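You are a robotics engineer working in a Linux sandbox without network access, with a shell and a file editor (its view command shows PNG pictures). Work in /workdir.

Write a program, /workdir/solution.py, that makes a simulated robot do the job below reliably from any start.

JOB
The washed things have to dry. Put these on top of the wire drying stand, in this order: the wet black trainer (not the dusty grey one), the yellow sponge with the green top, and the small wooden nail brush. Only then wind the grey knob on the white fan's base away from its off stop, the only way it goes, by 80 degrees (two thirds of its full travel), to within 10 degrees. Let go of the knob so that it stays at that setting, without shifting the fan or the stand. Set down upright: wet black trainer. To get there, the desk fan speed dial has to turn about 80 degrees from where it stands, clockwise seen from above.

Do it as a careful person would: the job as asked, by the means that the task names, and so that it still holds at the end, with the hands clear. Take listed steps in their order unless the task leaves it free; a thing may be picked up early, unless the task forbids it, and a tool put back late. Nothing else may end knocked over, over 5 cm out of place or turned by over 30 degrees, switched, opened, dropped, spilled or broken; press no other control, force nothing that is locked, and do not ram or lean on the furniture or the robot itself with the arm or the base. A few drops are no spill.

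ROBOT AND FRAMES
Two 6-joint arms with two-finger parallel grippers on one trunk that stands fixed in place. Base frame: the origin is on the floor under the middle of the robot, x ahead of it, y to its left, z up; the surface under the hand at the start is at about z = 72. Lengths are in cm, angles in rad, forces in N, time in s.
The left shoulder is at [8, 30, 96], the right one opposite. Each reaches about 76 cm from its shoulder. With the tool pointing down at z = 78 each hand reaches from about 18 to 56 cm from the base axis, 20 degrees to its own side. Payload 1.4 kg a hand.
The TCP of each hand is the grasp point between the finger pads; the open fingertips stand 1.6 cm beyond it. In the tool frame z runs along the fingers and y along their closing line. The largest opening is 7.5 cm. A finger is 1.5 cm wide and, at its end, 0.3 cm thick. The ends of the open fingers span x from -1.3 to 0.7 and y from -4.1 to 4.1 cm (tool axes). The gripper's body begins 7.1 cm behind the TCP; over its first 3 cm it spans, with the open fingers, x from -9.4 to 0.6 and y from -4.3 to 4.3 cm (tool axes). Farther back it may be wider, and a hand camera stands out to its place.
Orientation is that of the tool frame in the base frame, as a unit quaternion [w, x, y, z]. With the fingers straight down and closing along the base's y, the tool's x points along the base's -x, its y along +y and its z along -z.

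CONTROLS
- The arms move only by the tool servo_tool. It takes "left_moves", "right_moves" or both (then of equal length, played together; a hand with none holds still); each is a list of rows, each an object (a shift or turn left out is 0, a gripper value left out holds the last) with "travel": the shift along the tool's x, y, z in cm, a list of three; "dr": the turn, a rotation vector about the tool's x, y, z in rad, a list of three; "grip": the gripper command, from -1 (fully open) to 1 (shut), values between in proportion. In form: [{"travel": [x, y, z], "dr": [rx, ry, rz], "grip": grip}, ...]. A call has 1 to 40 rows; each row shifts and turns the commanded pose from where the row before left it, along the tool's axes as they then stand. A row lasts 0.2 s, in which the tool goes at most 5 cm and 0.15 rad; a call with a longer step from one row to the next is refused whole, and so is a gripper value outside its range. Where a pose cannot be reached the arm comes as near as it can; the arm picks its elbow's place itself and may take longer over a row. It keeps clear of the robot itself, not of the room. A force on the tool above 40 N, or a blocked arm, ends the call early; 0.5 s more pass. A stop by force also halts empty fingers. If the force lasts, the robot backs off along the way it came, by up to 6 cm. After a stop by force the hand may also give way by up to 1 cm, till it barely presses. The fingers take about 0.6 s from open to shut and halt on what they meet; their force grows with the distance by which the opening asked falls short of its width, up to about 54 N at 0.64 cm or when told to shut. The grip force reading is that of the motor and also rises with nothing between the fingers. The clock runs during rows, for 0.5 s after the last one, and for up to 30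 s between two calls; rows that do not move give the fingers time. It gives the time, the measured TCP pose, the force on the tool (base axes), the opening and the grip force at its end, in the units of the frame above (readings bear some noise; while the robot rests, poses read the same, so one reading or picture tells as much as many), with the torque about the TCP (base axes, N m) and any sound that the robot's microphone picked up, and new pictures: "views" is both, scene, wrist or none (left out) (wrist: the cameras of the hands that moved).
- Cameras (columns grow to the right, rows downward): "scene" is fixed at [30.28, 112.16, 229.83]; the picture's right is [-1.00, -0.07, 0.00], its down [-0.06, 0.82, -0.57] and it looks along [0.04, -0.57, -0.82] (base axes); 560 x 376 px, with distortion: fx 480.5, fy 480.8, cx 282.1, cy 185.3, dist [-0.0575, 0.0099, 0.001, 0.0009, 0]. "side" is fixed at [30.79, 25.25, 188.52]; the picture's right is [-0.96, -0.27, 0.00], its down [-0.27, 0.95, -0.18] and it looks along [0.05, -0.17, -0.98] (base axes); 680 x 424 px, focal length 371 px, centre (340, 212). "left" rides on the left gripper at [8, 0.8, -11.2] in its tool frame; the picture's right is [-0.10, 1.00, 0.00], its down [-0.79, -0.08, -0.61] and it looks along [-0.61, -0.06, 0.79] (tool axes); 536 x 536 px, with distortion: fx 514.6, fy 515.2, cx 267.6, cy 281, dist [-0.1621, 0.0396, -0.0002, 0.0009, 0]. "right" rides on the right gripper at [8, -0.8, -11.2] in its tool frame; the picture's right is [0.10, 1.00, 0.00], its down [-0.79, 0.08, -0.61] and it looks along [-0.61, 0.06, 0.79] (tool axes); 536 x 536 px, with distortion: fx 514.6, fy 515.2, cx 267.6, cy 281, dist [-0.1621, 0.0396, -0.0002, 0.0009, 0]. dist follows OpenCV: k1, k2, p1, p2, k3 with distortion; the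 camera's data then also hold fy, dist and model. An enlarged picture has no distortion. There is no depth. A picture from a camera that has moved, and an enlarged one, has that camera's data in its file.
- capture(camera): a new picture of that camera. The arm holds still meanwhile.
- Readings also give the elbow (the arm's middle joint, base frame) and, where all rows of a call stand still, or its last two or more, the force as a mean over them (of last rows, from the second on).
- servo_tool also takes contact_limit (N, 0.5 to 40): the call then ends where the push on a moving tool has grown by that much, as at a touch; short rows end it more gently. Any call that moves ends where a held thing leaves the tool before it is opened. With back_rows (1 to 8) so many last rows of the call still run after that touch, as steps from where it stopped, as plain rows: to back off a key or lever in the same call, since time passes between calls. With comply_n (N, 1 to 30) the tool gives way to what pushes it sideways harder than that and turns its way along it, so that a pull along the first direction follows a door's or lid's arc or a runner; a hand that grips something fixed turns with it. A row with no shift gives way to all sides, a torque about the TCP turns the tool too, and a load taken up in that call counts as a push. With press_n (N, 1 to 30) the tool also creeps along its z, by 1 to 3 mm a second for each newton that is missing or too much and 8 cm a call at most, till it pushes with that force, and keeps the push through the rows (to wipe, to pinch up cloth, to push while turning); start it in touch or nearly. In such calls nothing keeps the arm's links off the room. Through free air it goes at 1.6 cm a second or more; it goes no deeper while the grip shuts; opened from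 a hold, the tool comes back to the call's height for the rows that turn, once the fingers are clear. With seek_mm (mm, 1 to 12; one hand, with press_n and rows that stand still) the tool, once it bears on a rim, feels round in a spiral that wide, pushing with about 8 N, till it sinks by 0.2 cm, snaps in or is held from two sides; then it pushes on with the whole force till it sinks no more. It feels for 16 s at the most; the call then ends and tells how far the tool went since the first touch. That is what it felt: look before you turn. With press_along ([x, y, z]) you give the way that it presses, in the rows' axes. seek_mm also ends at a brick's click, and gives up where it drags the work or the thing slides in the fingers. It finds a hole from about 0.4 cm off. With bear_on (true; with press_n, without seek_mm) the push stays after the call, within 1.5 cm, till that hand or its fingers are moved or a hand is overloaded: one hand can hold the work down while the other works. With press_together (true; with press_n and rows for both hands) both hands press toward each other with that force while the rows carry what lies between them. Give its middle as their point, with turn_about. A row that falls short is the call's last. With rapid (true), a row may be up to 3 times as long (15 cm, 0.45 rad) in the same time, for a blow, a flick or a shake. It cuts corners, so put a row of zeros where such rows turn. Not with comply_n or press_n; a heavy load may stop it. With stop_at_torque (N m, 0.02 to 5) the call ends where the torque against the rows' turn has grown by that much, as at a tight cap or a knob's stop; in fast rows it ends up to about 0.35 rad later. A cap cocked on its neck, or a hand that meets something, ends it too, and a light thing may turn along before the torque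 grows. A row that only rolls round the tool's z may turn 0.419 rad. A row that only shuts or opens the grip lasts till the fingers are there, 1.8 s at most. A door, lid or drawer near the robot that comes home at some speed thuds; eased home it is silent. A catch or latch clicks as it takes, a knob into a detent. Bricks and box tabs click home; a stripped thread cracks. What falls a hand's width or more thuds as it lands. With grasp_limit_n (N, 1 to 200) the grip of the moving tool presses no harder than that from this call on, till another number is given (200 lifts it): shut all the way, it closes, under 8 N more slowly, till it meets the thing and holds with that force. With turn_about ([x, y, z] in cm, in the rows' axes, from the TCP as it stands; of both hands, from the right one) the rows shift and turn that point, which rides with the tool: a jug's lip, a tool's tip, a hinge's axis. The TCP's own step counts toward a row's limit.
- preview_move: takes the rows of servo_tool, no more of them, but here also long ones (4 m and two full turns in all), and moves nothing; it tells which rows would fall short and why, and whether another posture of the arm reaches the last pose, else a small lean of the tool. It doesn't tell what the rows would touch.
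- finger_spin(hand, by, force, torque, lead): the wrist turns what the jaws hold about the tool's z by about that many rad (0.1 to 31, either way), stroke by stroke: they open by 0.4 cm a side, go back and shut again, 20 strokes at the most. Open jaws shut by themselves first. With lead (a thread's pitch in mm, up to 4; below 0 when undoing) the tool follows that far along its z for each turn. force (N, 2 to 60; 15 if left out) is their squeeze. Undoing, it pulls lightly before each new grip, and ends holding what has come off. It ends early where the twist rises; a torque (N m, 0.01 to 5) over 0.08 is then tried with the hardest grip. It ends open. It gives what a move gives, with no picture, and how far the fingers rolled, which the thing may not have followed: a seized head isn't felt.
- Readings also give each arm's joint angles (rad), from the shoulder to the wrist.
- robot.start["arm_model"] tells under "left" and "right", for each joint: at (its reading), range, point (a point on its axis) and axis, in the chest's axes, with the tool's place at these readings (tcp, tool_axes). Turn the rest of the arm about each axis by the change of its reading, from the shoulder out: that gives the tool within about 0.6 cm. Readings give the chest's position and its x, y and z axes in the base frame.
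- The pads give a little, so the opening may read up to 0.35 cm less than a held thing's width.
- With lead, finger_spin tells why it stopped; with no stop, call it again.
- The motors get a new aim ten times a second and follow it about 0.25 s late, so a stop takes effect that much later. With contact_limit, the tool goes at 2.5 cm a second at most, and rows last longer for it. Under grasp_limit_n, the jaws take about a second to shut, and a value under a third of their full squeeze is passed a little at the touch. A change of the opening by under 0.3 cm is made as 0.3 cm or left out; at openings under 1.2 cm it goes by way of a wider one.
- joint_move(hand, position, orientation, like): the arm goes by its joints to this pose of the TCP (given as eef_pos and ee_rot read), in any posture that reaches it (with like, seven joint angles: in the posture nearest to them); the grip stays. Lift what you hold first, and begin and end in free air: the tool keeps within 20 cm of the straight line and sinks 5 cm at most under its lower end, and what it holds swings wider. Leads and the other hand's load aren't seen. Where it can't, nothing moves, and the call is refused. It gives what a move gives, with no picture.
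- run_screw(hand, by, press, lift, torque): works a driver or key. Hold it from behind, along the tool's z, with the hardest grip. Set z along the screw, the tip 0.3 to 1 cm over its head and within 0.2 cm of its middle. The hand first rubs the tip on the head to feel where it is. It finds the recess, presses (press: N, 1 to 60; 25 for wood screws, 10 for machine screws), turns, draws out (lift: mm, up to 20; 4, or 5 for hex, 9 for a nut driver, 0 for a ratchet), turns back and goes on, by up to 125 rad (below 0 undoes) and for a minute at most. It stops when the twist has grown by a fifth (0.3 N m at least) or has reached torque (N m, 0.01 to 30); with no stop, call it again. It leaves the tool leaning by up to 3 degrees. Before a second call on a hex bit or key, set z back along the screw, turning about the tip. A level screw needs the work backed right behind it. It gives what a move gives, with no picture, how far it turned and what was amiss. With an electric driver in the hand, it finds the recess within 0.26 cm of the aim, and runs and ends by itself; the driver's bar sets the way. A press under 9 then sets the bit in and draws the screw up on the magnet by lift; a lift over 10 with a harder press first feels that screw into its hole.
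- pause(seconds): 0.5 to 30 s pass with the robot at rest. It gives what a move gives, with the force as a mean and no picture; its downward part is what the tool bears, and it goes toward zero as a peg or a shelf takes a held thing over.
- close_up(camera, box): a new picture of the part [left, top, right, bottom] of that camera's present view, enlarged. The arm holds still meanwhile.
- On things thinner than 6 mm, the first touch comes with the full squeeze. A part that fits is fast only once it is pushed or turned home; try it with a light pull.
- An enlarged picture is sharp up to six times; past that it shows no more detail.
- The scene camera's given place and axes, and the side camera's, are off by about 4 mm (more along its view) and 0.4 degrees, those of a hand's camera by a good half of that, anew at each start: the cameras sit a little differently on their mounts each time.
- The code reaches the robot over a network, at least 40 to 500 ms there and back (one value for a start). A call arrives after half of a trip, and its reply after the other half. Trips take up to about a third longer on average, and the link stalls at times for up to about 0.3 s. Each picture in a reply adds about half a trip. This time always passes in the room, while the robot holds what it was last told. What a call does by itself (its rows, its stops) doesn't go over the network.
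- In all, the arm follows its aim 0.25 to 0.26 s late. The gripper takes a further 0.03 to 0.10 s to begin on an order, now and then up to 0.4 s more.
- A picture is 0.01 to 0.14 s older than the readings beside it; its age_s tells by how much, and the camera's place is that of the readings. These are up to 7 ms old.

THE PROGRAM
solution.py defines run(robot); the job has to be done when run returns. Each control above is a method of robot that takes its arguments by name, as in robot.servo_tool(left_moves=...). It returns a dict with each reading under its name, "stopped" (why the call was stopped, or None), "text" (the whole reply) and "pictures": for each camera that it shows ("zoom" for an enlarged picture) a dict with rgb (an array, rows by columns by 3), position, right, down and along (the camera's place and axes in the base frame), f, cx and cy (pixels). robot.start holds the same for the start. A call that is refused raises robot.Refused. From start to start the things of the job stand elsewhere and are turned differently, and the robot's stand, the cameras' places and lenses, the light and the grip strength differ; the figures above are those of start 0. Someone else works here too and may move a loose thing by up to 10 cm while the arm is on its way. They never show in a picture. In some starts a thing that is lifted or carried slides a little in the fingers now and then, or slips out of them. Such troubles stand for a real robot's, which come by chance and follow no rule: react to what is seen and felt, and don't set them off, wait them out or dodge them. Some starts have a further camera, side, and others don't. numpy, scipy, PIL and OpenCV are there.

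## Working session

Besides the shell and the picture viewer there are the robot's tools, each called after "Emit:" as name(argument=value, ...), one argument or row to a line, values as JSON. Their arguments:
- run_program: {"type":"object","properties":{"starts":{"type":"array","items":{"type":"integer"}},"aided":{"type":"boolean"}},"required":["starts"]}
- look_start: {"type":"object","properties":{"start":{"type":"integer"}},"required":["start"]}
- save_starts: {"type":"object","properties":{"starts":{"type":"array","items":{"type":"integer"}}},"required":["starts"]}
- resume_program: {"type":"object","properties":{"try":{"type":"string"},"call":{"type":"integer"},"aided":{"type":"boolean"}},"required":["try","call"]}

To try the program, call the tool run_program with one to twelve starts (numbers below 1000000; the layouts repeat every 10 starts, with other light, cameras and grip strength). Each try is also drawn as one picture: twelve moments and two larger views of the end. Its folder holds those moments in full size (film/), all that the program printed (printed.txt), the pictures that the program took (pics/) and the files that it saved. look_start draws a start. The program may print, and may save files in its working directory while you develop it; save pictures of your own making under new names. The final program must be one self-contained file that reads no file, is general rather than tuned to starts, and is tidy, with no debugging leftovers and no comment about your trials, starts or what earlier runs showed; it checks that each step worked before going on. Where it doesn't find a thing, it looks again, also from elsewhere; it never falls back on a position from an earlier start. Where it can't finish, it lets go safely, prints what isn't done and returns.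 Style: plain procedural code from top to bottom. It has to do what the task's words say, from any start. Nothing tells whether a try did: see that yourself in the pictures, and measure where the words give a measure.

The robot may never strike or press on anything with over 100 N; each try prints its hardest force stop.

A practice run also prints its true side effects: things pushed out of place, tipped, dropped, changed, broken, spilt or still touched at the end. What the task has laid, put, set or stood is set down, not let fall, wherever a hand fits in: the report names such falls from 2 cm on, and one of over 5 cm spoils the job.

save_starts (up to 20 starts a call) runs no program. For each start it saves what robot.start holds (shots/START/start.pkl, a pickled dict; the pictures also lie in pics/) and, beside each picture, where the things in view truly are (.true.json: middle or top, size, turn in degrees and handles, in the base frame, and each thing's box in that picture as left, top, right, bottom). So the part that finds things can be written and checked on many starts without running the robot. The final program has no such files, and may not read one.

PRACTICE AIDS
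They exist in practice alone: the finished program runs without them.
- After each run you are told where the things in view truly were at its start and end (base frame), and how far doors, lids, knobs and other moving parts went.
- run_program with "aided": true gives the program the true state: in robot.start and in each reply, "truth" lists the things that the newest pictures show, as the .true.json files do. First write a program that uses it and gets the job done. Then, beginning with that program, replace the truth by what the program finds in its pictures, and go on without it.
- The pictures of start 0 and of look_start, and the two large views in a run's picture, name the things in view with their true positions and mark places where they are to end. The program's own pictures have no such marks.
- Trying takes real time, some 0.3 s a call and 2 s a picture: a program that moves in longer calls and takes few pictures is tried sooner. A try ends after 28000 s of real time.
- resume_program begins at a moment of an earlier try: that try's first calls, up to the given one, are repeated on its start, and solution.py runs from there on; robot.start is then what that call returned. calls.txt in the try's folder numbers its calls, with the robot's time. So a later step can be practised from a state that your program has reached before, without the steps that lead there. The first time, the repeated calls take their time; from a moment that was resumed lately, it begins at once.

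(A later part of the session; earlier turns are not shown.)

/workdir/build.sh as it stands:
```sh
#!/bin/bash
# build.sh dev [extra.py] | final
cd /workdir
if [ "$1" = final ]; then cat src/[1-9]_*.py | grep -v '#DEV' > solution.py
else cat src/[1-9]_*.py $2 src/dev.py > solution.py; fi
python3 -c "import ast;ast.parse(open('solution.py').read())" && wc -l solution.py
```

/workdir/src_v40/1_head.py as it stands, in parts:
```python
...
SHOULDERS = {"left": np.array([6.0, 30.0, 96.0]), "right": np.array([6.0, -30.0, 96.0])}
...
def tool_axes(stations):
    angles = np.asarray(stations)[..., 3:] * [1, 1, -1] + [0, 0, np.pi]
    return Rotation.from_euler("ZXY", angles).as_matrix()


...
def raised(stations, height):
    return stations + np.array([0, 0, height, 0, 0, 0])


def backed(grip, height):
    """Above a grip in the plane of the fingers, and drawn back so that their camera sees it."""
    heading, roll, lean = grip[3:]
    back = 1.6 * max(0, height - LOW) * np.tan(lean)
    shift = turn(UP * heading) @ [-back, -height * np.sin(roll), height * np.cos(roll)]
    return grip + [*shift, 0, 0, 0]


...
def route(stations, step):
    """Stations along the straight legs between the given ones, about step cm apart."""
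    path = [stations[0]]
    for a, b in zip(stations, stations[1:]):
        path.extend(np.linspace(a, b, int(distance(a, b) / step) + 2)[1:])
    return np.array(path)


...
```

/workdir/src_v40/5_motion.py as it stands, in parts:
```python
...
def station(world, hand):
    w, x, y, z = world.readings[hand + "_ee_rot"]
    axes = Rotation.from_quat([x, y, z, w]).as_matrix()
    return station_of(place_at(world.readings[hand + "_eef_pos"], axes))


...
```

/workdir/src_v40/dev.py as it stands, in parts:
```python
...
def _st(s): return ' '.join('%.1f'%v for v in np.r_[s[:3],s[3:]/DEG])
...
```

Emit:
run_program(
  starts=[230,231,232,233,234,235,236,237,238,239,248,258],
  aided=true,
)

```text
start 230: the program ran to its end; ended at 445 s after 230 calls; force stops 0; side effects: none; picture: runs/082_start230/film.png
truly, at the start (base frame, cm): wet trainer middle [39.6, 39.9, 77.5], turned -78.0 degrees; wire drying stand top [57.4, 5.8, 84.8], turned -154.0 degrees; sponge middle [38.1, -32.7, 73.6]; nail brush middle [31.5, 12.0, 73.7], turned 63.0 degrees; desk fan speed dial middle [61.3, -28.2, 76.7], turned to 0.0 degrees (shut 0.0, open 120.0); desk fan vanes middle [63.5, -30.0, 98.5], turned to -0.6 degrees (shut 0.0, open 180.0); desk fan middle [66.7, -32.6, 91.9], turned -129.0 degrees; wire drying stand middle [57.4, 5.8, 78.4], turned -154.0 degrees
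truly, at the end (base frame, cm): wet trainer middle [60.2, 8.2, 90.3], turned -35.0 degrees; wire drying stand top [57.4, 5.8, 84.8], turned -153.0 degrees; sponge middle [53.9, -3.3, 86.4]; nail brush middle [47.3, 4.6, 86.5], turned 148.0 degrees; desk fan speed dial middle [61.3, -28.2, 76.7], turned to 79.1 degrees (shut 0.0, open 120.0); desk fan vanes middle [63.5, -30.0, 98.5], turned to 89371.0 degrees (shut 0.0, open 180.0)
truly, parts that move: desk fan speed dial turns from 0 (shut) to 120 (open) degrees: 0 at the start, 0 to 79.1 on the way, 79.1 at the end; desk fan vanes turns from 0 (shut) to 180 (open) degrees: -0.6 at the start, -0.6 to 89371 on the way, 89371 at the end
Done: trainer, sponge and brush are on the stand, and the knob is set.

start 231: the program ran to its end; ended at 257 s after 148 calls; force stops 0; side effects: none; picture: runs/082_start231/film.png
truly, at the start (base frame, cm): wet trainer middle [33.0, 32.4, 77.5], turned -66.0 degrees; wire drying stand top [58.2, 3.7, 84.8], turned -93.0 degrees; sponge middle [34.2, -17.0, 73.6]; nail brush middle [38.3, 10.6, 73.7], turned 118.0 degrees; desk fan speed dial middle [61.3, -28.2, 76.7], turned to 0.0 degrees (shut 0.0, open 120.0); desk fan vanes middle [63.5, -30.0, 98.5], turned to -0.6 degrees (shut 0.0, open 180.0); desk fan middle [66.7, -32.6, 91.9], turned -129.0 degrees; wire drying stand middle [58.2, 3.7, 78.4], turned -93.0 degrees
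truly, at the end (base frame, cm): wet trainer middle [58.8, 10.2, 90.3], turned -51.0 degrees; wire drying stand top [58.2, 3.7, 84.8], turned -93.0 degrees; sponge middle [54.5, -5.2, 86.4]; nail brush middle [52.5, 4.3, 86.5], turned 132.0 degrees; desk fan speed dial middle [61.3, -28.1, 76.7], turned to 78.6 degrees (shut 0.0, open 120.0); desk fan vanes middle [63.5, -30.0, 98.5], turned to 84423.6 degrees (shut 0.0, open 180.0)
truly, parts that move: desk fan speed dial turns from 0 (shut) to 120 (open) degrees: 0 at the start, 0 to 78.6 on the way, 78.6 at the end; desk fan vanes turns from 0 (shut) to 180 (open) degrees: -0.6 at the start, -0.6 to 84423.6 on the way, 84423.6 at the end
Done: trainer, sponge and brush are on the stand, and the knob is set.

start 232: the program ran to its end; ended at 261 s after 153 calls; force stops 0; side effects: none; picture: runs/082_start232/film.png
truly, at the start (base frame, cm): wet trainer middle [42.0, 41.7, 77.5], turned -95.0 degrees; wire drying stand top [60.4, 4.9, 84.8], turned -96.0 degrees; sponge middle [46.3, -22.0, 73.6]; nail brush middle [35.2, 1.8, 73.7], turned 12.0 degrees; desk fan speed dial middle [66.3, -28.2, 76.7], turned to 0.0 degrees (shut 0.0, open 120.0); desk fan vanes middle [68.5, -30.0, 98.5], turned to -0.6 degrees (shut 0.0, open 180.0); desk fan middle [71.7, -32.6, 91.9], turned -129.0 degrees; wire drying stand middle [60.4, 4.9, 78.4], turned -96.0 degrees
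truly, at the end (base frame, cm): wet trainer middle [61.6, 14.3, 90.3], turned -21.0 degrees; wire drying stand top [60.4, 4.9, 84.8], turned -96.0 degrees; sponge middle [65.8, -2.2, 86.4]; nail brush middle [54.0, 3.6, 86.5], turned -50.0 degrees; desk fan speed dial middle [66.3, -28.1, 76.7], turned to 78.3 degrees (shut 0.0, open 120.0)
truly, parts that move: desk fan speed dial turns from 0 (shut) to 120 (open) degrees: 0 at the start, 0 to 78.3 on the way, 78.3 at the end; desk fan vanes turns from 0 (shut) to 180 (open) degrees: -0.6 at the start, -0.6 to 63870.7 on the way, 63870.7 at the end
Done: trainer, sponge and brush are on the stand, and the knob is set.

start 233: the program ran to its end; ended at 271 s after 143 calls; force stops 0; side effects: none; picture: runs/082_start233/film.png
truly, at the start (base frame, cm): wet trainer middle [49.3, 30.1, 77.5], turned 180.0 degrees; wire drying stand top [58.8, 0.8, 84.8], turned -180.0 degrees; sponge middle [33.5, -22.6, 73.6]; nail brush middle [28.6, 0.5, 73.7], turned 42.0 degrees; desk fan speed dial middle [61.3, -28.2, 76.7], turned to 0.0 degrees (shut 0.0, open 120.0); desk fan vanes middle [63.5, -30.0, 98.5], turned to -0.6 degrees (shut 0.0, open 180.0); desk fan middle [66.7, -32.6, 91.9], turned -129.0 degrees; wire drying stand middle [58.8, 0.8, 78.4], turned -180.0 degrees
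truly, at the end (base frame, cm): wet trainer middle [52.9, 8.4, 90.3], turned 148.0 degrees; wire drying stand top [58.8, 0.8, 84.8], turned -180.0 degrees; sponge middle [49.9, -3.9, 86.4]; nail brush middle [57.3, -7.6, 86.5], turned 7.0 degrees; desk fan speed dial middle [61.3, -28.2, 76.7], turned to 79.2 degrees (shut 0.0, open 120.0); desk fan vanes middle [63.5, -30.0, 98.5], turned to 87503.2 degrees (shut 0.0, open 180.0)
truly, parts that move: desk fan speed dial turns from 0 (shut) to 120 (open) degrees: 0 at the start, 0 to 79.2 on the way, 79.2 at the end; desk fan vanes turns from 0 (shut) to 180 (open) degrees: -0.6 at the start, -0.6 to 87503.2 on the way, 87503.2 at the end
Done: trainer, sponge and brush are on the stand, and the knob is set.

start 234: the program ran to its end; ended at 263 s after 144 calls; force stops 0; side effects: none; picture: runs/082_start234/film.png
truly, at the start (base frame, cm): wet trainer middle [32.7, 36.1, 77.5], turned 26.0 degrees; wire drying stand top [53.4, -0.4, 84.8], turned 166.0 degrees; sponge middle [29.0, -14.1, 73.6]; nail brush middle [27.9, 9.2, 73.7], turned -127.0 degrees; desk fan speed dial middle [56.3, -33.2, 76.7], turned to 0.0 degrees (shut 0.0, open 120.0); desk fan vanes middle [58.5, -35.0, 98.5], turned to -0.6 degrees (shut 0.0, open 180.0); desk fan middle [61.7, -37.6, 91.9], turned -129.0 degrees; wire drying stand middle [53.4, -0.4, 78.4], turned 166.0 degrees; desk fan cord middle [76.3, -47.8, 73.2]
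truly, at the end (base frame, cm): wet trainer middle [43.5, 3.4, 90.3], turned -99.0 degrees; wire drying stand top [53.4, -0.4, 84.8], turned 166.0 degrees; sponge middle [60.0, -7.4, 86.4]; nail brush middle [55.7, 7.1, 86.5], turned -64.0 degrees; desk fan speed dial middle [56.3, -33.1, 76.7], turned to 79.6 degrees (shut 0.0, open 120.0); desk fan vanes middle [58.5, -34.9, 98.5], turned to 97649.5 degrees (shut 0.0, open 180.0); desk fan middle [61.7, -37.6, 91.9], turned -129.0 degrees
truly, parts that move: desk fan speed dial turns from 0 (shut) to 120 (open) degrees: 0 at the start, 0 to 79.6 on the way, 79.6 at the end; desk fan vanes turns from 0 (shut) to 180 (open) degrees: -0.6 at the start, -0.6 to 97649.5 on the way, 97649.5 at the end
Done: trainer, sponge and brush are on the stand, and the knob is set.

start 235: the program ran to its end; ended at 247 s after 145 calls; force stops 0; side effects: none; picture: runs/082_start235/film.png
truly, at the start (base frame, cm): wet trainer middle [51.5, 33.1, 77.5], turned -178.0 degrees; wire drying stand top [53.1, 4.3, 84.8], turned -80.0 degrees; sponge middle [38.5, -26.2, 73.6]; nail brush middle [29.2, 6.0, 73.7], turned 65.0 degrees; desk fan speed dial middle [61.3, -28.2, 76.7], turned to 0.0 degrees (shut 0.0, open 120.0); desk fan vanes middle [63.5, -30.0, 98.5], turned to -0.6 degrees (shut 0.0, open 180.0); desk fan middle [66.7, -32.6, 91.9], turned -129.0 degrees; wire drying stand middle [53.1, 4.3, 78.4], turned -80.0 degrees
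truly, at the end (base frame, cm): wet trainer middle [51.6, 13.4, 90.3], turned -178.0 degrees; wire drying stand top [53.1, 4.3, 84.8], turned -80.0 degrees; sponge middle [58.7, -3.6, 86.4]; nail brush middle [46.4, -3.8, 86.5], turned 86.0 degrees; desk fan speed dial middle [61.3, -28.2, 76.7], turned to 79.3 degrees (shut 0.0, open 120.0); desk fan vanes middle [63.5, -30.0, 98.5], turned to 83035.1 degrees (shut 0.0, open 180.0)
truly, parts that move: desk fan speed dial turns from 0 (shut) to 120 (open) degrees: 0 at the start, 0 to 79.3 on the way, 79.3 at the end; desk fan vanes turns from 0 (shut) to 180 (open) degrees: -0.6 at the start, -0.6 to 83035.1 on the way, 83035.1 at the end
Done: trainer, sponge and brush are on the stand, and the knob is set.

start 236: the program ran to its end; ended at 315 s after 172 calls; force stops 0; side effects: none; picture: runs/082_start236/film.png
truly, at the start (base frame, cm): wet trainer middle [53.0, 39.5, 77.5], turned 133.0 degrees; wire drying stand top [49.1, 2.7, 84.8], turned 91.0 degrees; sponge middle [29.5, -24.0, 73.6]; nail brush middle [29.2, 13.4, 73.7], turned -105.0 degrees; desk fan speed dial middle [61.3, -28.2, 76.7], turned to 0.0 degrees (shut 0.0, open 120.0); desk fan vanes middle [63.5, -30.0, 98.5], turned to -0.6 degrees (shut 0.0, open 180.0); desk fan middle [66.7, -32.6, 91.9], turned -129.0 degrees; wire drying stand middle [49.1, 2.7, 78.4], turned 91.0 degrees
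truly, at the end (base frame, cm): wet trainer middle [49.2, 11.9, 90.3], turned -167.0 degrees; wire drying stand top [49.1, 2.7, 84.8], turned 91.0 degrees; sponge middle [55.0, -3.4, 86.4]; nail brush middle [41.7, -4.9, 86.5], turned -101.0 degrees; desk fan speed dial middle [61.3, -28.2, 76.7], turned to 79.8 degrees (shut 0.0, open 120.0); desk fan vanes middle [63.5, -30.0, 98.5], turned to 107693.1 degrees (shut 0.0, open 180.0)
truly, parts that move: desk fan speed dial turns from 0 (shut) to 120 (open) degrees: 0 at the start, 0 to 79.8 on the way, 79.8 at the end; desk fan vanes turns from 0 (shut) to 180 (open) degrees: -0.6 at the start, -0.6 to 107693 on the way, 107693 at the end
Done: trainer, sponge and brush are on the stand, and the knob is set.

start 237: the program ran to its end; ended at 271 s after 157 calls; force stops 0; side effects: none; picture: runs/082_start237/film.png
truly, at the start (base frame, cm): wet trainer middle [43.2, 36.4, 77.5], turned 170.0 degrees; wire drying stand top [58.0, 5.5, 84.8], turned 83.0 degrees; sponge middle [44.2, -23.5, 73.6]; nail brush middle [36.4, 16.0, 73.7], turned 152.0 degrees; desk fan speed dial middle [66.3, -28.2, 76.7], turned to 0.0 degrees (shut 0.0, open 120.0); desk fan vanes middle [68.5, -30.0, 98.5], turned to -0.6 degrees (shut 0.0, open 180.0); wire drying stand middle [58.0, 5.5, 78.4], turned 83.0 degrees; desk fan middle [71.7, -32.6, 91.9], turned -129.0 degrees
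truly, at the end (base frame, cm): wet trainer middle [55.7, 13.0, 90.3], turned 149.0 degrees; wire drying stand top [58.0, 5.5, 84.8], turned 83.0 degrees; sponge middle [63.7, -2.1, 86.4]; nail brush middle [51.1, -2.4, 86.5], turned 144.0 degrees; desk fan speed dial middle [66.3, -28.1, 76.7], turned to 79.3 degrees (shut 0.0, open 120.0)
truly, parts that move: desk fan speed dial turns from 0 (shut) to 120 (open) degrees: 0 at the start, 0 to 79.3 on the way, 79.3 at the end; desk fan vanes turns from 0 (shut) to 180 (open) degrees: -0.6 at the start, -0.6 to 61294.6 on the way, 61294.6 at the end
Done: trainer, sponge and brush are on the stand, and the knob is set.

start 238: the program ran to its end; ended at 299 s after 151 calls; force stops 0; side effects: none; picture: runs/082_start238/film.png
truly, at the start (base frame, cm): wet trainer middle [36.9, 36.9, 77.5], turned 47.0 degrees; wire drying stand top [49.9, 3.6, 84.8], turned 176.0 degrees; sponge middle [30.0, -29.0, 73.6]; nail brush middle [24.9, 5.3, 73.7], turned 91.0 degrees; desk fan speed dial middle [56.3, -28.2, 76.7], turned to 0.0 degrees (shut 0.0, open 120.0); wire drying stand middle [49.9, 3.6, 78.4], turned 176.0 degrees; desk fan vanes middle [58.5, -30.0, 98.5], turned to -0.6 degrees (shut 0.0, open 180.0); desk fan middle [61.7, -32.6, 91.9], turned -129.0 degrees
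truly, at the end (base frame, cm): wet trainer middle [52.4, 9.3, 90.3], turned -17.0 degrees; wire drying stand top [49.9, 3.6, 84.8], turned 177.0 degrees; sponge middle [42.3, -0.9, 86.4]; nail brush middle [52.7, -3.7, 86.5], turned 11.0 degrees; desk fan speed dial middle [56.5, -28.0, 76.7], turned to 78.1 degrees (shut 0.0, open 120.0); desk fan vanes middle [58.7, -29.8, 98.5], turned to 120939.2 degrees (shut 0.0, open 180.0); desk fan middle [61.8, -32.5, 91.9], turned -130.0 degrees
truly, parts that move: desk fan speed dial turns from 0 (shut) to 120 (open) degrees: 0 at the start, 0 to 78.2 on the way, 78.1 at the end; desk fan vanes turns from 0 (shut) to 180 (open) degrees: -0.6 at the start, -0.6 to 120939 on the way, 120939 at the end
Done: trainer, sponge and brush are on the stand, and the knob is set.

start 239: the program ran to its end; ended at 279 s after 147 calls; force stops 0; side effects: none; picture: runs/082_start239/film.png
truly, at the start (base frame, cm): wet trainer middle [46.7, 40.6, 77.5], turned -136.0 degrees; wire drying stand top [51.6, 4.8, 84.8], turned 89.0 degrees; sponge middle [28.9, -14.9, 73.6]; nail brush middle [29.2, 14.9, 73.7], turned 52.0 degrees; desk fan speed dial middle [61.3, -28.2, 76.7], turned to 0.0 degrees (shut 0.0, open 120.0); desk fan vanes middle [63.5, -30.0, 98.5], turned to -0.6 degrees (shut 0.0, open 180.0); desk fan middle [66.7, -32.6, 91.9], turned -129.0 degrees; wire drying stand middle [51.6, 4.8, 78.4], turned 89.0 degrees
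truly, at the end (base frame, cm): wet trainer middle [51.6, 12.5, 90.3], turned 143.0 degrees; wire drying stand top [51.6, 4.8, 84.8], turned 89.0 degrees; sponge middle [54.4, -1.7, 86.4]; nail brush middle [43.4, -0.2, 86.5], turned 97.0 degrees; desk fan speed dial middle [61.3, -28.2, 76.7], turned to 78.8 degrees (shut 0.0, open 120.0); desk fan vanes middle [63.5, -30.0, 98.5], turned to 86947.8 degrees (shut 0.0, open 180.0)
truly, parts that move: desk fan speed dial turns from 0 (shut) to 120 (open) degrees: 0 at the start, 0 to 78.8 on the way, 78.8 at the end; desk fan vanes turns from 0 (shut) to 180 (open) degrees: -0.6 at the start, -0.6 to 86947.8 on the way, 86947.8 at the end
Done: trainer, sponge and brush are on the stand, and the knob is set.

start 248: the program ran to its end; ended at 298 s after 146 calls; force stops 0; side effects: none; picture: runs/082_start248/film.png
truly, at the start (base frame, cm): wet trainer middle [36.9, 36.9, 77.5], turned 47.0 degrees; wire drying stand top [49.9, 3.6, 84.8], turned 176.0 degrees; sponge middle [30.0, -29.0, 73.6]; nail brush middle [24.9, 5.3, 73.7], turned 91.0 degrees; desk fan speed dial middle [56.3, -28.2, 76.7], turned to 0.0 degrees (shut 0.0, open 120.0); wire drying stand middle [49.9, 3.6, 78.4], turned 176.0 degrees; desk fan vanes middle [58.5, -30.0, 98.5], turned to -0.6 degrees (shut 0.0, open 180.0); desk fan middle [61.7, -32.6, 91.9], turned -129.0 degrees
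truly, at the end (base frame, cm): wet trainer middle [51.3, 10.9, 90.3], turned -15.0 degrees; wire drying stand top [49.9, 3.6, 84.8], turned 177.0 degrees; sponge middle [43.2, -0.5, 86.4]; nail brush middle [57.2, -2.2, 86.5], turned 39.0 degrees; desk fan speed dial middle [56.3, -28.2, 76.7], turned to 76.7 degrees (shut 0.0, open 120.0); desk fan vanes middle [58.5, -30.0, 98.5], turned to 116898.7 degrees (shut 0.0, open 180.0); desk fan middle [61.7, -32.6, 91.9], turned -129.0 degrees
truly, parts that move: desk fan speed dial turns from 0 (shut) to 120 (open) degrees: 0 at the start, 0 to 76.7 on the way, 76.7 at the end; desk fan vanes turns from 0 (shut) to 180 (open) degrees: -0.6 at the start, -0.6 to 116899 on the way, 116899 at the end
Done: trainer, sponge and brush are on the stand, and the knob is set.

start 258: the program ran to its end; ended at 744 s after 383 calls; force stops 0; side effects: nail brush tipped; nail brush was dropped, not set down; nail brush was let fall 5 cm into its place; picture: runs/082_start258/film.png
truly, at the start (base frame, cm): wet trainer middle [36.9, 36.9, 77.5], turned 47.0 degrees; wire drying stand top [49.9, 3.6, 84.8], turned 176.0 degrees; sponge middle [30.0, -29.0, 73.6]; nail brush middle [24.9, 5.3, 73.7], turned 91.0 degrees; desk fan speed dial middle [56.3, -28.2, 76.7], turned to 0.0 degrees (shut 0.0, open 120.0); wire drying stand middle [49.9, 3.6, 78.4], turned 176.0 degrees; desk fan vanes middle [58.5, -30.0, 98.5], turned to -0.6 degrees (shut 0.0, open 180.0); desk fan middle [61.7, -32.6, 91.9], turned -129.0 degrees
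truly, at the end (base frame, cm): wet trainer middle [52.0, 9.0, 90.3], turned -16.0 degrees; wire drying stand top [51.3, 3.2, 84.8], turned 176.0 degrees; sponge middle [46.7, -2.5, 86.4]; nail brush middle [35.1, 11.2, 73.7], turned 85.0 degrees; desk fan speed dial middle [56.3, -28.2, 76.7], turned to 0.0 degrees (shut 0.0, open 120.0); desk fan vanes middle [58.5, -30.0, 98.5], turned to -0.6 degrees (shut 0.0, open 180.0); desk fan middle [61.7, -32.6, 91.9], turned -129.0 degrees
truly, parts that move: desk fan speed dial turns from 0 (shut) to 120 (open) degrees: 0 at the start, 0 to 0 on the way, 0 at the end; desk fan vanes turns from 0 (shut) to 180 (open) degrees: -0.6 at the start, -0.6 to -0.6 on the way, -0.6 at the end
Not done: brush on the stand, knob set (the brush could not be taken, or did not stay on the stand).
```

```bash
cd /workdir && grep -n "== plan\|search brush\|along\|truth nail\|NONE\|FELL\|on end\|STOP\|stopped" runs/082_start258/log.txt | cut -c1-190 | awk 'NR<=110'
```

```text
7:   search brush #1 q 0.73 (array([25.2,  4.7, 72. ]), array([0., 0., 1.])) err [ 0.3 -0.6  0.   1.4] tilt 0
9:== plan trainer ('left', '30.1 33.7 77.8 44.7 8.0 22.0', '4.1', '->', '46.0 13.7 90.6 -11.6 8.0 22.0', '11.6')
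54:== plan sponge ('right', '30.2 -29.3 74.3 40.0 0.0 14.0', '3.7', '->', '45.1 -2.8 87.1 -13.1 0.0 14.0', '14.6')
96:== plan brush ('right', '25.2 4.7 74.3 92.4 0.0 35.0', '1.3', '->', '57.1 -3.5 87.1 36.9 0.0 35.0', '11.8')
109:      truth nail brush [24.6, 5.3, 73.7] 91.0 1 
111:      truth nail brush [23.9, 4.4, 77.3] 91.0 2 
113:      truth nail brush [24.3, 5.0, 78.5] 91.0 1 
116:      truth nail brush [33.2, 9.7, 74.1] 47.0 79 
117: 155.2 r n30  31.2 3.7 94.4 84.3 -0.1 35.5 w 1.13 F [-4 -3 -1] STOP stopped in row 9 (right hand): the held thing left the tool; the commanded  
121:   search brush #22 q 0.46 (array([40.9, 10.4, 88.1]), array([ 0.,  0., -1.])) err [  7.7   0.7  16.5 -74.6] tilt 79
125:   search brush #23 q 0.94 (array([30.8, 12.5, 73.8]), array([ 0.7, -0.7,  0. ])) err [-2.4  2.8  2.2 -1.3] tilt 79
132:   along q 0.94 [31.7 12.6 73.8] [ 0.7 -0.7  0. ] err [-1.5  2.9  2.2 -1. ] tilt 79
136:== plan brush RIGHTING ('left', '31.8 10.4 75.3 46.0 -15.0 35.0', '-8.5', '->', '49.0 30.0 75.0 0.0 -60.0 35.0', '7.2')
150:      truth nail brush [33.0, 9.8, 74.1] 46.0 74 
152:      truth nail brush [32.1, 11.2, 78.8] 47.0 75 
155:      truth nail brush [32.1, 11.3, 79.2] 47.0 74 
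157:   FELL SHORT time_s: 209.2
166:      truth nail brush [32.2, 11.3, 73.9] 46.0 74 
168:      truth nail brush [32.2, 11.2, 73.9] 46.0 76 
170:      truth nail brush [32.3, 11.1, 73.9] 47.0 79 
173:   FELL SHORT time_s: 218.6
184:   FELL SHORT time_s: 220.5
195:   search brush #32 q 0.95 (array([31.1, 12.2, 73.8]), array([ 0.7, -0.7,  0. ])) err [-1.2  1.1  2.2 -0.5] tilt 79
199:   search brush #33 q 0.90 (array([29.2, 14.4, 73.8]), array([ 0.7, -0.7,  0. ])) err [-3.1  3.3  2.2 -2. ] tilt 79
206:   along q 0.94 [30.6 13.9 73.8] [ 0.7 -0.7  0. ] err [-1.7  2.8  2.2 -0.4] tilt 79
210:== plan brush RIGHTING ('left', '32.2 11.4 75.9 -138.1 28.0 7.0', '-4.0', '->', '39.0 45.0 75.1 20.0 60.0 7.0', '7.3')
225:      truth nail brush [33.4, 9.8, 74.1] 39.0 85 
233:   search brush #42 q 0.57 (array([36.4, 13.8, 86.6]), array([ 0.4, -0.9,  0. ])) err [  3.    4.   14.9 -14. ] tilt 85
237:   search brush #43 q 0.94 (array([31. , 12.5, 73.8]), array([ 0.6, -0.8,  0. ])) err [-2.4  2.7  2.1 -1.2] tilt 85
244:   along q 0.95 [32.1 12.6 73.8] [ 0.6 -0.8  0. ] err [-1.3  2.8  2.1  1.3] tilt 85
248:== plan brush RIGHTING ('left', '32.0 10.4 75.3 40.3 -15.0 35.0', '-8.5', '->', '49.0 30.0 75.0 0.0 -60.0 35.0', '7.2')
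274:      truth nail brush [33.5, 9.6, 74.1] 41.0 84 
276:      truth nail brush [32.6, 11.2, 77.9] 37.0 75 
279:      truth nail brush [31.9, 12.8, 79.8] 41.0 72 
281:   FELL SHORT time_s: 347.5
290:      truth nail brush [32.0, 12.8, 79.6] 41.0 71 
292:      truth nail brush [33.6, 11.3, 73.7] 86.0 180 
295:   FELL SHORT time_s: 350.9
306:   FELL SHORT time_s: 352.8
317:   search brush #52 q 0.47 (array([39.3, 13.9, 86.6]), array([ 0.1, -1. ,  0. ])) err [  5.7   2.6  14.6 -81. ] tilt 180
321:   search brush #53 q 0.82 (array([33.3,  9.1, 75.3]), array([ 0., -0., -1.])) err [-0.3 -2.2  3.3 -4. ] tilt 180
325:== plan brush RIGHTING ('left', '32.8 9.2 74.7 -98.0 28.0 21.0', '-6.3', '->', '59.0 30.0 74.3 0.0 0.0 21.0', '3.2')
338:      truth nail brush [34.0, 11.2, 73.7] 87.0 179 
340:      truth nail brush [33.9, 11.2, 73.7] 86.0 180 
341: 395.4 l n6  31.7 10.9 77.0 -95.5 27.7 20.6 w 0.1 F [ 0  0 -2] STOP stopped in row 4 (left hand): the held thing left the tool; the commanded p 
352:   search brush #58 q 0.88 (array([33. , 12.2, 75.3]), array([ 0., -0., -1.])) err [-0.9  1.   3.3 -1.1] tilt 180
355:== plan brush RIGHTING ('left', '32.5 12.3 74.7 -95.1 28.0 21.0', '-4.3', '->', '59.0 30.0 74.3 0.0 0.0 21.0', '5.2')
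369:      truth nail brush [34.0, 11.2, 73.7] 86.0 180 
372:      truth nail brush [33.9, 11.3, 73.7] 85.0 180 
373: 437.2 l n6  32.2 13.0 76.8 -95.9 27.9 20.6 w 1.32 F [-2  2  1] STOP stopped in row 4 (left hand): the held thing left the tool; the commanded p 
381:   search brush #62 q 0.42 (array([40.1, 13.4, 86.6]), array([-0.1, -1. ,  0. ])) err [  6.2   2.1  14.6 -89.9] tilt 180
385:   search brush #63 q 0.88 (array([32.9, 12.1, 75.3]), array([ 0., -0., -1.])) err [-1.   0.8  3.3  0.3] tilt 180
389:== plan brush RIGHTING ('left', '32.4 12.2 74.7 -94.7 28.0 14.0', '-4.1', '->', '54.0 30.0 74.3 0.0 0.0 14.0', '5.5')
403:      truth nail brush [34.0, 11.3, 73.7] 86.0 180 
405:      truth nail brush [33.9, 11.4, 73.7] 87.0 180 
406: 486.2 l n6  32.1 11.4 77.2 -92.6 27.6 13.8 w 0.48 F [-1  0  0] STOP stopped in row 4 (left hand): the held thing left the tool; the commanded p 
414:   search brush #69 q 0.40 (array([39.8, 14.1, 86.6]), array([ 0., -1.,  0.])) err [  5.9   2.7  14.6 -86.5] tilt 180
418:   search brush #70 q 0.88 (array([32.9, 12.3, 75.3]), array([ 0., -0., -1.])) err [-1.   0.9  3.3  0.4] tilt 180
422:== plan brush RIGHTING ('left', '32.5 12.3 74.7 -92.6 28.0 7.0', '-5.0', '->', '49.0 45.0 74.3 20.0 0.0 7.0', '4.5')
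435:      truth nail brush [34.0, 11.4, 73.7] 87.0 180 
437:      truth nail brush [33.9, 11.5, 73.7] 89.0 180 
438: 536.4 l n6  32.3 11.4 77.1 -89.5 27.7 7.0 w 2.33 F [ 1  1 -2] STOP stopped in row 4 (left hand): the held thing left the tool; the commanded p 
444:   search brush #76 q 0.21 (array([39.9, 14.1, 86.6]), array([ 0., -1.,  0.])) err [  6.    2.6  14.6 -87.6] tilt 180
448:   search brush #77 q 0.00 False 
452:   search brush #78 q 0.00 False 
456:   search brush #79 q 0.62 (array([32.9, 11.4, 75.3]), array([ 0., -0., -1.])) err [-1.  -0.1  3.3 -1.3] tilt 180
458:== plan brush RIGHTING ('left', '32.4 11.4 74.7 -92.3 28.0 28.0', '-4.0', '->', '59.0 30.0 74.3 0.0 0.0 28.0', '5.5')
473:      truth nail brush [34.7, 11.2, 73.7] 86.0 180 
475: 590.0 l n1 grip 1.00 33.7 12.3 75.3 -93.8 29.3 29.4 w 2.3 F [-1  0  0] STOP stopped in row 1 (left hand): the held thing left the tool; the commanded p 
478:      truth nail brush [34.8, 11.2, 73.7] 86.0 180 
491:   search brush #84 q 0.90 (array([33.8, 12.3, 75.3]), array([ 0., -0., -1.])) err [-1.   1.1  3.3 -0.1] tilt 180
494:== plan brush RIGHTING ('left', '33.3 12.3 74.7 -94.1 28.0 7.0', '-8.2', '->', '49.0 45.0 74.3 20.0 0.0 7.0', '1.3')
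509:      truth nail brush [35.0, 11.2, 73.7] 86.0 180 
512:      truth nail brush [34.9, 11.4, 73.7] 87.0 180 
513: 632.9 l n6  33.3 11.5 77.1 -91.1 27.7 7.0 w 0.46 F [0 0 0] STOP stopped in row 4 (left hand): the held thing left the tool; the commanded p 
521:   FELL SHORT time_s: 643.1
530:   search brush #88 q 0.50 (array([40.7, 10.1, 88.1]), array([-0., -0., -1.])) err [ 5.8 -1.3 16.1 73.8] tilt 180
534:   search brush #89 q 0.89 (array([34. , 12.4, 75.3]), array([ 0., -0., -1.])) err [-0.9  1.   3.3  0.5] tilt 180
538:== plan brush RIGHTING ('left', '33.5 12.5 74.7 -107.5 28.0 14.0', '-10.2', '->', '54.0 30.0 74.3 0.0 0.0 14.0', '-0.7')
553:      truth nail brush [35.1, 11.3, 73.7] 85.0 180 
556: 676.5 l n6  33.4 11.9 76.6 -107.3 28.0 13.7 w 1.92 F [-1  0  1] STOP stopped in row 3 (left hand): the held thing left the tool; the commanded p 
564:   FELL SHORT time_s: 687.1
573:   search brush #95 q 0.00 (array([40.2, 13.4, 73.8]), array([-0.7, -0.7,  0. ])) err [ 5.1  2.1  1.8 49. ] tilt 180
577:   search brush #96 q 0.88 (array([34.2, 12.2, 75.3]), array([ 0., -0., -1.])) err [-0.9  0.9  3.3  0.7] tilt 180
581:== plan brush RIGHTING ('left', '33.8 12.3 74.7 -94.3 28.0 35.0', '-9.9', '->', '59.0 30.0 74.3 0.0 0.0 35.0', '-0.4')
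594:      truth nail brush [35.1, 11.2, 73.7] 84.0 180 
596: 721.2 l n6  33.6 13.4 76.7 -97.1 27.9 34.9 w 1.49 F [-2  1  1] STOP stopped in row 3 (left hand): the held thing left the tool; the commanded p 
604:   FELL SHORT time_s: 731.9
616:   FELL SHORT time_s: 734.1
628:   FELL SHORT time_s: 736.3
640:   search brush #101 q 0.88 (array([34.4, 11.5, 75.3]), array([ 0., -0., -1.])) err [-0.7  0.3  3.3 -1.3] tilt 180
```

View /workdir/runs/082_start258/film.png

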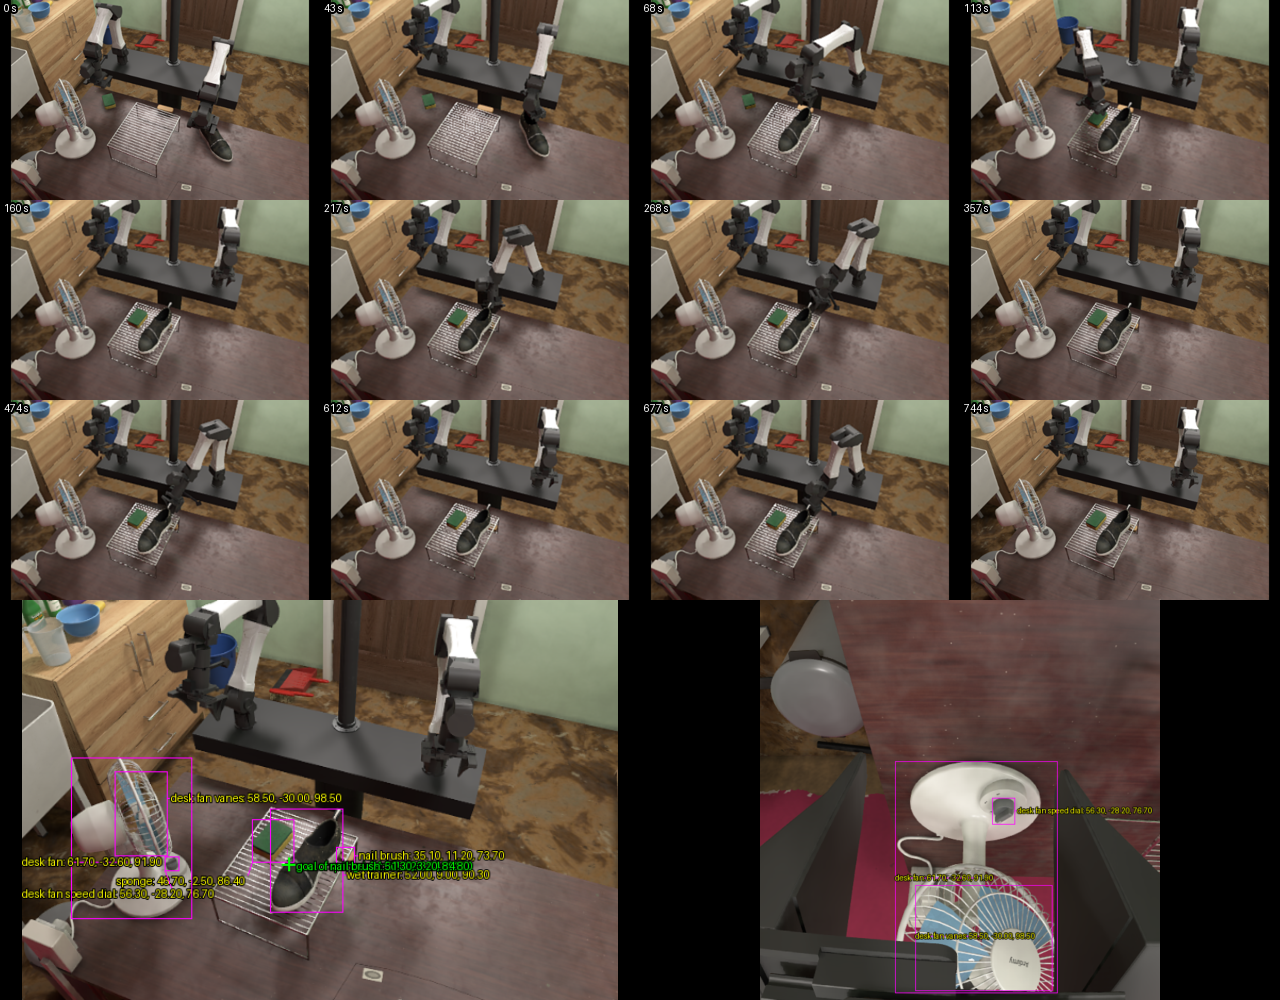

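```bash
cd /workdir && f=runs/082_start258/log.txt; sed -n '104,117p;136,194p' $f | grep -v "^right_\|^left_e\|^left_[tgw]" | cut -c1-200; sed -n '272,296p' $f | grep -v "^right_\|^left_e\|^left_[tgw]" | cut -c1-200
```

```text
 141.4 r n1 grip -0.65 24.4 4.8 79.6 88.5 0.1 35.2 w 6.29 F [-1 -3  0]  
 143.5 r n7  24.6 5.0 78.2 87.4 -0.3 35.3 w 6.29 F [-1 -2  3]  
   aside -0.04
 145.8 r n5  24.6 5.2 74.6 87.5 -0.5 35.5 w 6.29 F [0 0 1]  
   target 24.5 5.0 74.3 87.7 0.0 35.0
      truth nail brush [24.6, 5.3, 73.7] 91.0 1 
 148.5 r n1 grip 1.00 24.7 5.2 74.6 87.3 -0.7 35.4 w 3.6 F [ 0 -2  2]  
      truth nail brush [23.9, 4.4, 77.3] 91.0 2 
 150.2 r n5  24.2 4.3 78.2 87.5 1.1 33.2 w 3.6 F [ 1  0 -3]  
      truth nail brush [24.3, 5.0, 78.5] 91.0 1 
 151.4 r n2  24.6 4.8 79.4 87.7 0.1 34.6 w 3.6 F [ 2  2 -3]  
   path 34.1 3.2 99.6 82.4 0.1 34.7 > 51.4 -6.5 103.2 57.1 0.0 34.9 > 57.1 -3.5 91.8 36.9 0.0 35.0
      truth nail brush [33.2, 9.7, 74.1] 47.0 79 
 155.2 r n30  31.2 3.7 94.4 84.3 -0.1 35.5 w 1.13 F [-4 -3 -1] STOP stopped in row 9 (right hand): the held thing left the tool; the commanded  
== plan brush RIGHTING ('left', '31.8 10.4 75.3 46.0 -15.0 35.0', '-8.5', '->', '49.0 30.0 75.0 0.0 -60.0 35.0', '7.2')
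 190.4 l n1 grip -1.00 20.8 33.2 99.7 9.0 0.2 13.8 w 7.49 F [-1 -2 -1]  
   path 20.9 33.0 99.7 9.4 0.2 13.9 > 25.9 24.0 97.4 27.9 -7.4 17.9 > 27.6 9.3 83.5 46.0 -15.0 35.0
 193.9 l n12  28.1 9.7 83.7 46.4 -15.2 35.2 w 7.49 F [-2  6  1]  
   fit brush #29 q 0.95 up [ 41. -40.] moved 2.4 err [-2.7  1.3  3.5 -1.5] tilt 79
 195.7 l n3  28.7 9.1 82.5 45.9 -15.5 35.3 w 7.49 F [-2  1  2]  
 196.9 l n2  29.9 9.4 81.5 45.2 -15.7 35.0 w 7.49 F [-1 -2  2]  
   fit brush #30 q 0.88 up [ 41. -40.] moved 0.4 err [-2.9  1.   3.5 -1.4] tilt 79
 198.5 l n1 grip -0.57 29.8 9.6 81.3 45.2 -15.5 35.0 w 5.88 F [-1  0  1]  
 199.6 l n8  29.6 9.7 81.3 45.8 -15.4 35.1 w 5.88 F [ 1  2 -1]  
   aside 0.02
 201.8 l n5  30.0 9.0 77.9 45.5 -14.9 35.3 w 5.88 F [-1  2  2]  
 203.3 l n3  30.3 8.5 76.1 45.4 -14.5 35.0 w 5.88 F [-1  1  1]  
   target 30.4 8.5 76.2 45.6 -15.0 35.0
      truth nail brush [33.0, 9.8, 74.1] 46.0 74 
 205.9 l n1 grip 1.00 30.5 8.3 76.1 45.2 -15.0 35.0 w 3.36 F [0 1 2]  
      truth nail brush [32.1, 11.2, 78.8] 47.0 75 
 207.8 l n6  29.6 9.6 80.9 45.7 -14.4 35.2 w 3.36 F [ 1 -2 -4]  
   path 18.3 20.1 100.9 34.0 -14.4 35.2 > 44.2 34.3 99.9 5.5 -60.0 35.0 > 49.0 30.0 79.7 0.0 -60.0 35.0
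      truth nail brush [32.1, 11.3, 79.2] 47.0 74 
 209.2 l n39  29.6 9.6 81.2 45.7 -14.8 35.1 w 3.36 F [ 2 -2 -3]  
   FELL SHORT time_s: 209.2
left_joint angles: [0.925, 0.23, 0.0, 2.349, 0.412, 2.215, 1.756]
      truth nail brush [32.2, 11.3, 73.9] 46.0 74 
 213.9 l n20 PRESS 29.6 9.6 76.0 45.8 -15.1 35.5 w 3.36 F [0 1 6]  
      truth nail brush [32.2, 11.2, 73.9] 46.0 76 
 216.3 l n8 PRESS 29.6 9.6 75.9 45.7 -15.3 35.6 w 3.36 F [0 1 6]  
      truth nail brush [32.3, 11.1, 73.9] 47.0 79 
 217.4 l n1 grip -0.28 29.6 9.5 75.7 45.9 -15.5 35.1 w 4.75 F [-1  1  4]  
 218.6 l n6  29.6 9.6 75.7 45.9 -15.5 35.1 w 4.75 F [ 2 -4 -2]  
   FELL SHORT time_s: 218.6
left_joint angles: [0.923, 0.421, 0.0, 2.412, 0.148, 2.217, 1.758]
 219.6 l n1 grip -0.28 29.6 9.5 75.7 45.8 -15.7 35.0 w 4.75 F [1 0 1]  
 220.5 l n14  29.6 9.5 75.7 45.8 -15.7 35.0 w 4.75 F [1 0 0]  
   FELL SHORT time_s: 220.5
left_joint angles: [0.927, 0.422, 0.0, 2.412, 0.147, 2.217, 1.759]
   path 26.1 34.7 105.5 98.2 -15.7 20.8 > 24.0 35.3 101.6 64.0 -7.8 17.0 > 21.0 33.0 100.0 10.0 0.0 15.0
 227.2 l n28  21.3 33.1 100.3 10.4 0.8 15.1 w 4.75 F [2 0 2]  
   target 32.0 9.6 75.5 37.6 -15.0 35.0
      truth sponge [45.7, -2.2, 86.4]   
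      truth nail brush [33.5, 9.6, 74.1] 41.0 84 
 343.9 l n1 grip 1.00 32.1 9.1 75.6 37.3 -15.7 34.7 w 3.55 F [-3  1  2]  
      truth nail brush [32.6, 11.2, 77.9] 37.0 75 
 345.9 l n6  31.0 10.9 79.9 37.7 -14.3 34.7 w 3.36 F [ 2 -2 -2]  
   path 11.0 43.4 104.9 94.8 -37.2 34.8 > 38.3 22.4 90.9 11.7 -60.0 35.0 > 49.0 30.0 79.7 0.0 -60.0 35.0
      truth nail brush [31.9, 12.8, 79.8] 41.0 72 
 347.5 l n40  30.3 12.5 81.7 41.4 -17.0 35.1 w 3.36 F [ 2 -2 -1]  
   FELL SHORT time_s: 347.5
left_joint angles: [0.82, 0.098, 0.0, 2.513, 0.213, 2.175, 1.536]
      truth nail brush [32.0, 12.8, 79.6] 41.0 71 
 348.8 l n20 PRESS 30.3 12.6 81.5 41.5 -17.2 35.1 w 3.36 F [0 1 2]  
      truth nail brush [33.6, 11.3, 73.7] 86.0 180 
 349.9 l n1 grip -0.28 30.3 12.6 81.4 41.6 -17.4 35.1 w 4.75 F [-1  0  2]  
 350.9 l n6  30.3 12.6 81.4 41.6 -17.4 35.1 w 4.75 F [ 1 -2 -1]  
   FELL SHORT time_s: 350.9
```

```bash
cd /workdir && awk '$2>205 && $2<228' runs/082_start258/calls.txt; cat x_prev.py | head -20
```

```text
105 205.9 s servo_tool
106 207.8 s servo_tool
107 209.2 s servo_tool
108 213.9 s servo_tool
109 216.3 s servo_tool
110 217.4 s servo_tool
111 218.6 s servo_tool
112 219.6 s servo_tool
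113 220.5 s servo_tool
114 227.2 s servo_tool
115 227.4 s capture
116 227.8 s capture
import pickle
def run(robot):
    world = SimpleNamespace(robot=robot, readings=robot.start, places={}, held=None, handled=set(), failed={hand: [] for hand in SHOULDERS})
    for hand in PARKED: move(world, hand, [raised(station(world, hand), 7), PARKED[hand]])
    out=[]
    for y,z,h,l in product((-10,5,20,36,46),(74.3,77.8,83),(-40,0,30),(0,14,28,42)):
        s0=station(world,'left'); a=np.array([42,y,z,h*DEG,0,l*DEG])
        path=np.array([s0,np.r_[42,y,97,a[3:]],a]+[a-[0.6*i,0,0,0,0,0] for i in range(1,38)])
        axes=tool_axes(path)
        rows=[{"travel": (shift @ a).tolist(), "dr": Rotation.from_matrix(a.T @ b).as_rotvec().tolist()} for shift, a, b in zip(np.diff(path[:, :3], axis=0), axes, axes[1:])]
        r=robot.preview_move(left_moves=rows); out.append((y,z,h,l,path,r['text']))
        if len(out) in (3,100): print(y,z,h,l,r['text'][:700])
    pickle.dump(out,open('prev.pkl','wb'))
```

```bash
cd /workdir && cat > v/x.py <<'E'

def run(robot):
    world = SimpleNamespace(robot=robot, readings=robot.start, places={}, held=None,
                            handled=set(), failed={hand: [] for hand in SHOULDERS})
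    s=station(world,'left'); print(_st(s))
    def rows(path):
        axes=tool_axes(path)
        return [{"travel": (shift @ a).tolist(), "dr": Rotation.from_matrix(a.T @ b).as_rotvec().tolist()} for shift, a, b in zip(np.diff(path[:, :3], axis=0), axes, axes[1:])]
    for g in (backed(s,4.4),raised(s,5),raised(s,12),s+[-3,3,6,0,0,0]):
        r=robot.preview_move(left_moves=rows(route([s,g],.8))); print(r['text'][:500])
    r=robot.servo_tool(left_moves=rows(route([s,backed(s,4.4)],.8))); print(r['stopped'], r['text'][-700:])
E
./build.sh dev v/x.py
```

```text
1614 solution.py
```

Emit:
resume_program(
  try="082_start258",
  call=110,
  aided=true,
)

```text
start 258: the program ran to its end; ended at 220 s after 5 calls; force stops 0; side effects: nail brush tipped; picture: runs/083_start258/film.png
truly, at the start (base frame, cm): wet trainer middle [36.9, 36.9, 77.5], turned 47.0 degrees; wire drying stand top [49.9, 3.6, 84.8], turned 176.0 degrees; sponge middle [30.0, -29.0, 73.6]; nail brush middle [24.9, 5.3, 73.7], turned 91.0 degrees; desk fan speed dial middle [56.3, -28.2, 76.7], turned to 0.0 degrees (shut 0.0, open 120.0); wire drying stand middle [49.9, 3.6, 78.4], turned 176.0 degrees; desk fan vanes middle [58.5, -30.0, 98.5], turned to -0.6 degrees (shut 0.0, open 180.0); desk fan middle [61.7, -32.6, 91.9], turned -129.0 degrees
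truly, at the end (base frame, cm): wet trainer middle [50.6, 9.4, 90.3], turned -15.0 degrees; wire drying stand top [49.9, 3.6, 84.8], turned 176.0 degrees; sponge middle [45.5, -2.2, 86.4]; nail brush middle [32.3, 11.1, 73.9], turned 47.0 degrees; desk fan speed dial middle [56.3, -28.2, 76.7], turned to 0.0 degrees (shut 0.0, open 120.0); wire drying stand middle [49.9, 3.6, 78.4], turned 176.0 degrees; desk fan vanes middle [58.5, -30.0, 98.5], turned to -0.6 degrees (shut 0.0, open 180.0); desk fan middle [61.7, -32.6, 91.9], turned -129.0 degrees
truly, parts that move: desk fan speed dial turns from 0 (shut) to 120 (open) degrees: 0 at the start, 0 to 0 on the way, 0 at the end; desk fan vanes turns from 0 (shut) to 180 (open) degrees: -0.6 at the start, -0.6 to -0.6 on the way, -0.6 at the end
29.6 9.5 75.7 45.9 -15.5 35.1
left hand would fall short: row 1, 2, 3, 4, 5, 6 (row 1: the arm would meet the robot's body; short by 0.5 cm and 0.0 rad; no clear posture reaches the last pose from here; it does with the tool turned by [-0.175, 0.175, -0.07] rad about the base axes)
every row is in reach
every row is in reach
left hand would fall short: row 1, 2, 3, 4, 5, 6, 7, 8, 9, 10 (row 1: the arm would meet the robot's body; short by 0.6 cm and 0.0 rad; no clear posture reaches the last pose from here; it does with the tool turned by [-0.175, 0.175, -0.07] rad about the base axes)
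None joint angles: [0.929, 0.421, 0.0, 2.41, 0.152, 2.217, 1.761]
left_elbow: [13.71, 19.81, 120.11]
left hand out of reach, approached as far as the arm can: row 1 (row 1: the arm would meet the robot's body; short by 0.5 cm and 0.0 rad)
right_eef_pos: [21.06, -33.1, 99.98]
right_ee_rot: [0.132, 0.089, 0.987, -0.013]
right_wrist_force: [-0.4, 0.7, -1.4]
right_torque: [-0.01, -0.04, -0.05]
right_grip_width: 0.0
right_grip_force: 4.9
right_joint angles: [-0.201, -0.529, 0.0, 2.117, 1.286, 1.567, -0.019]
right_elbow: [-5.09, -27.7, 118.79]
left joints allow a turn about the tool's z of: [0.0, -0.175]
chest position: [-0.0, 0.01, 95.99]
chest axes: [[1.0, 0.0, 0.0], [0.0, 1.0, 0.0], [0.0, 0.0, 1.0]]
```

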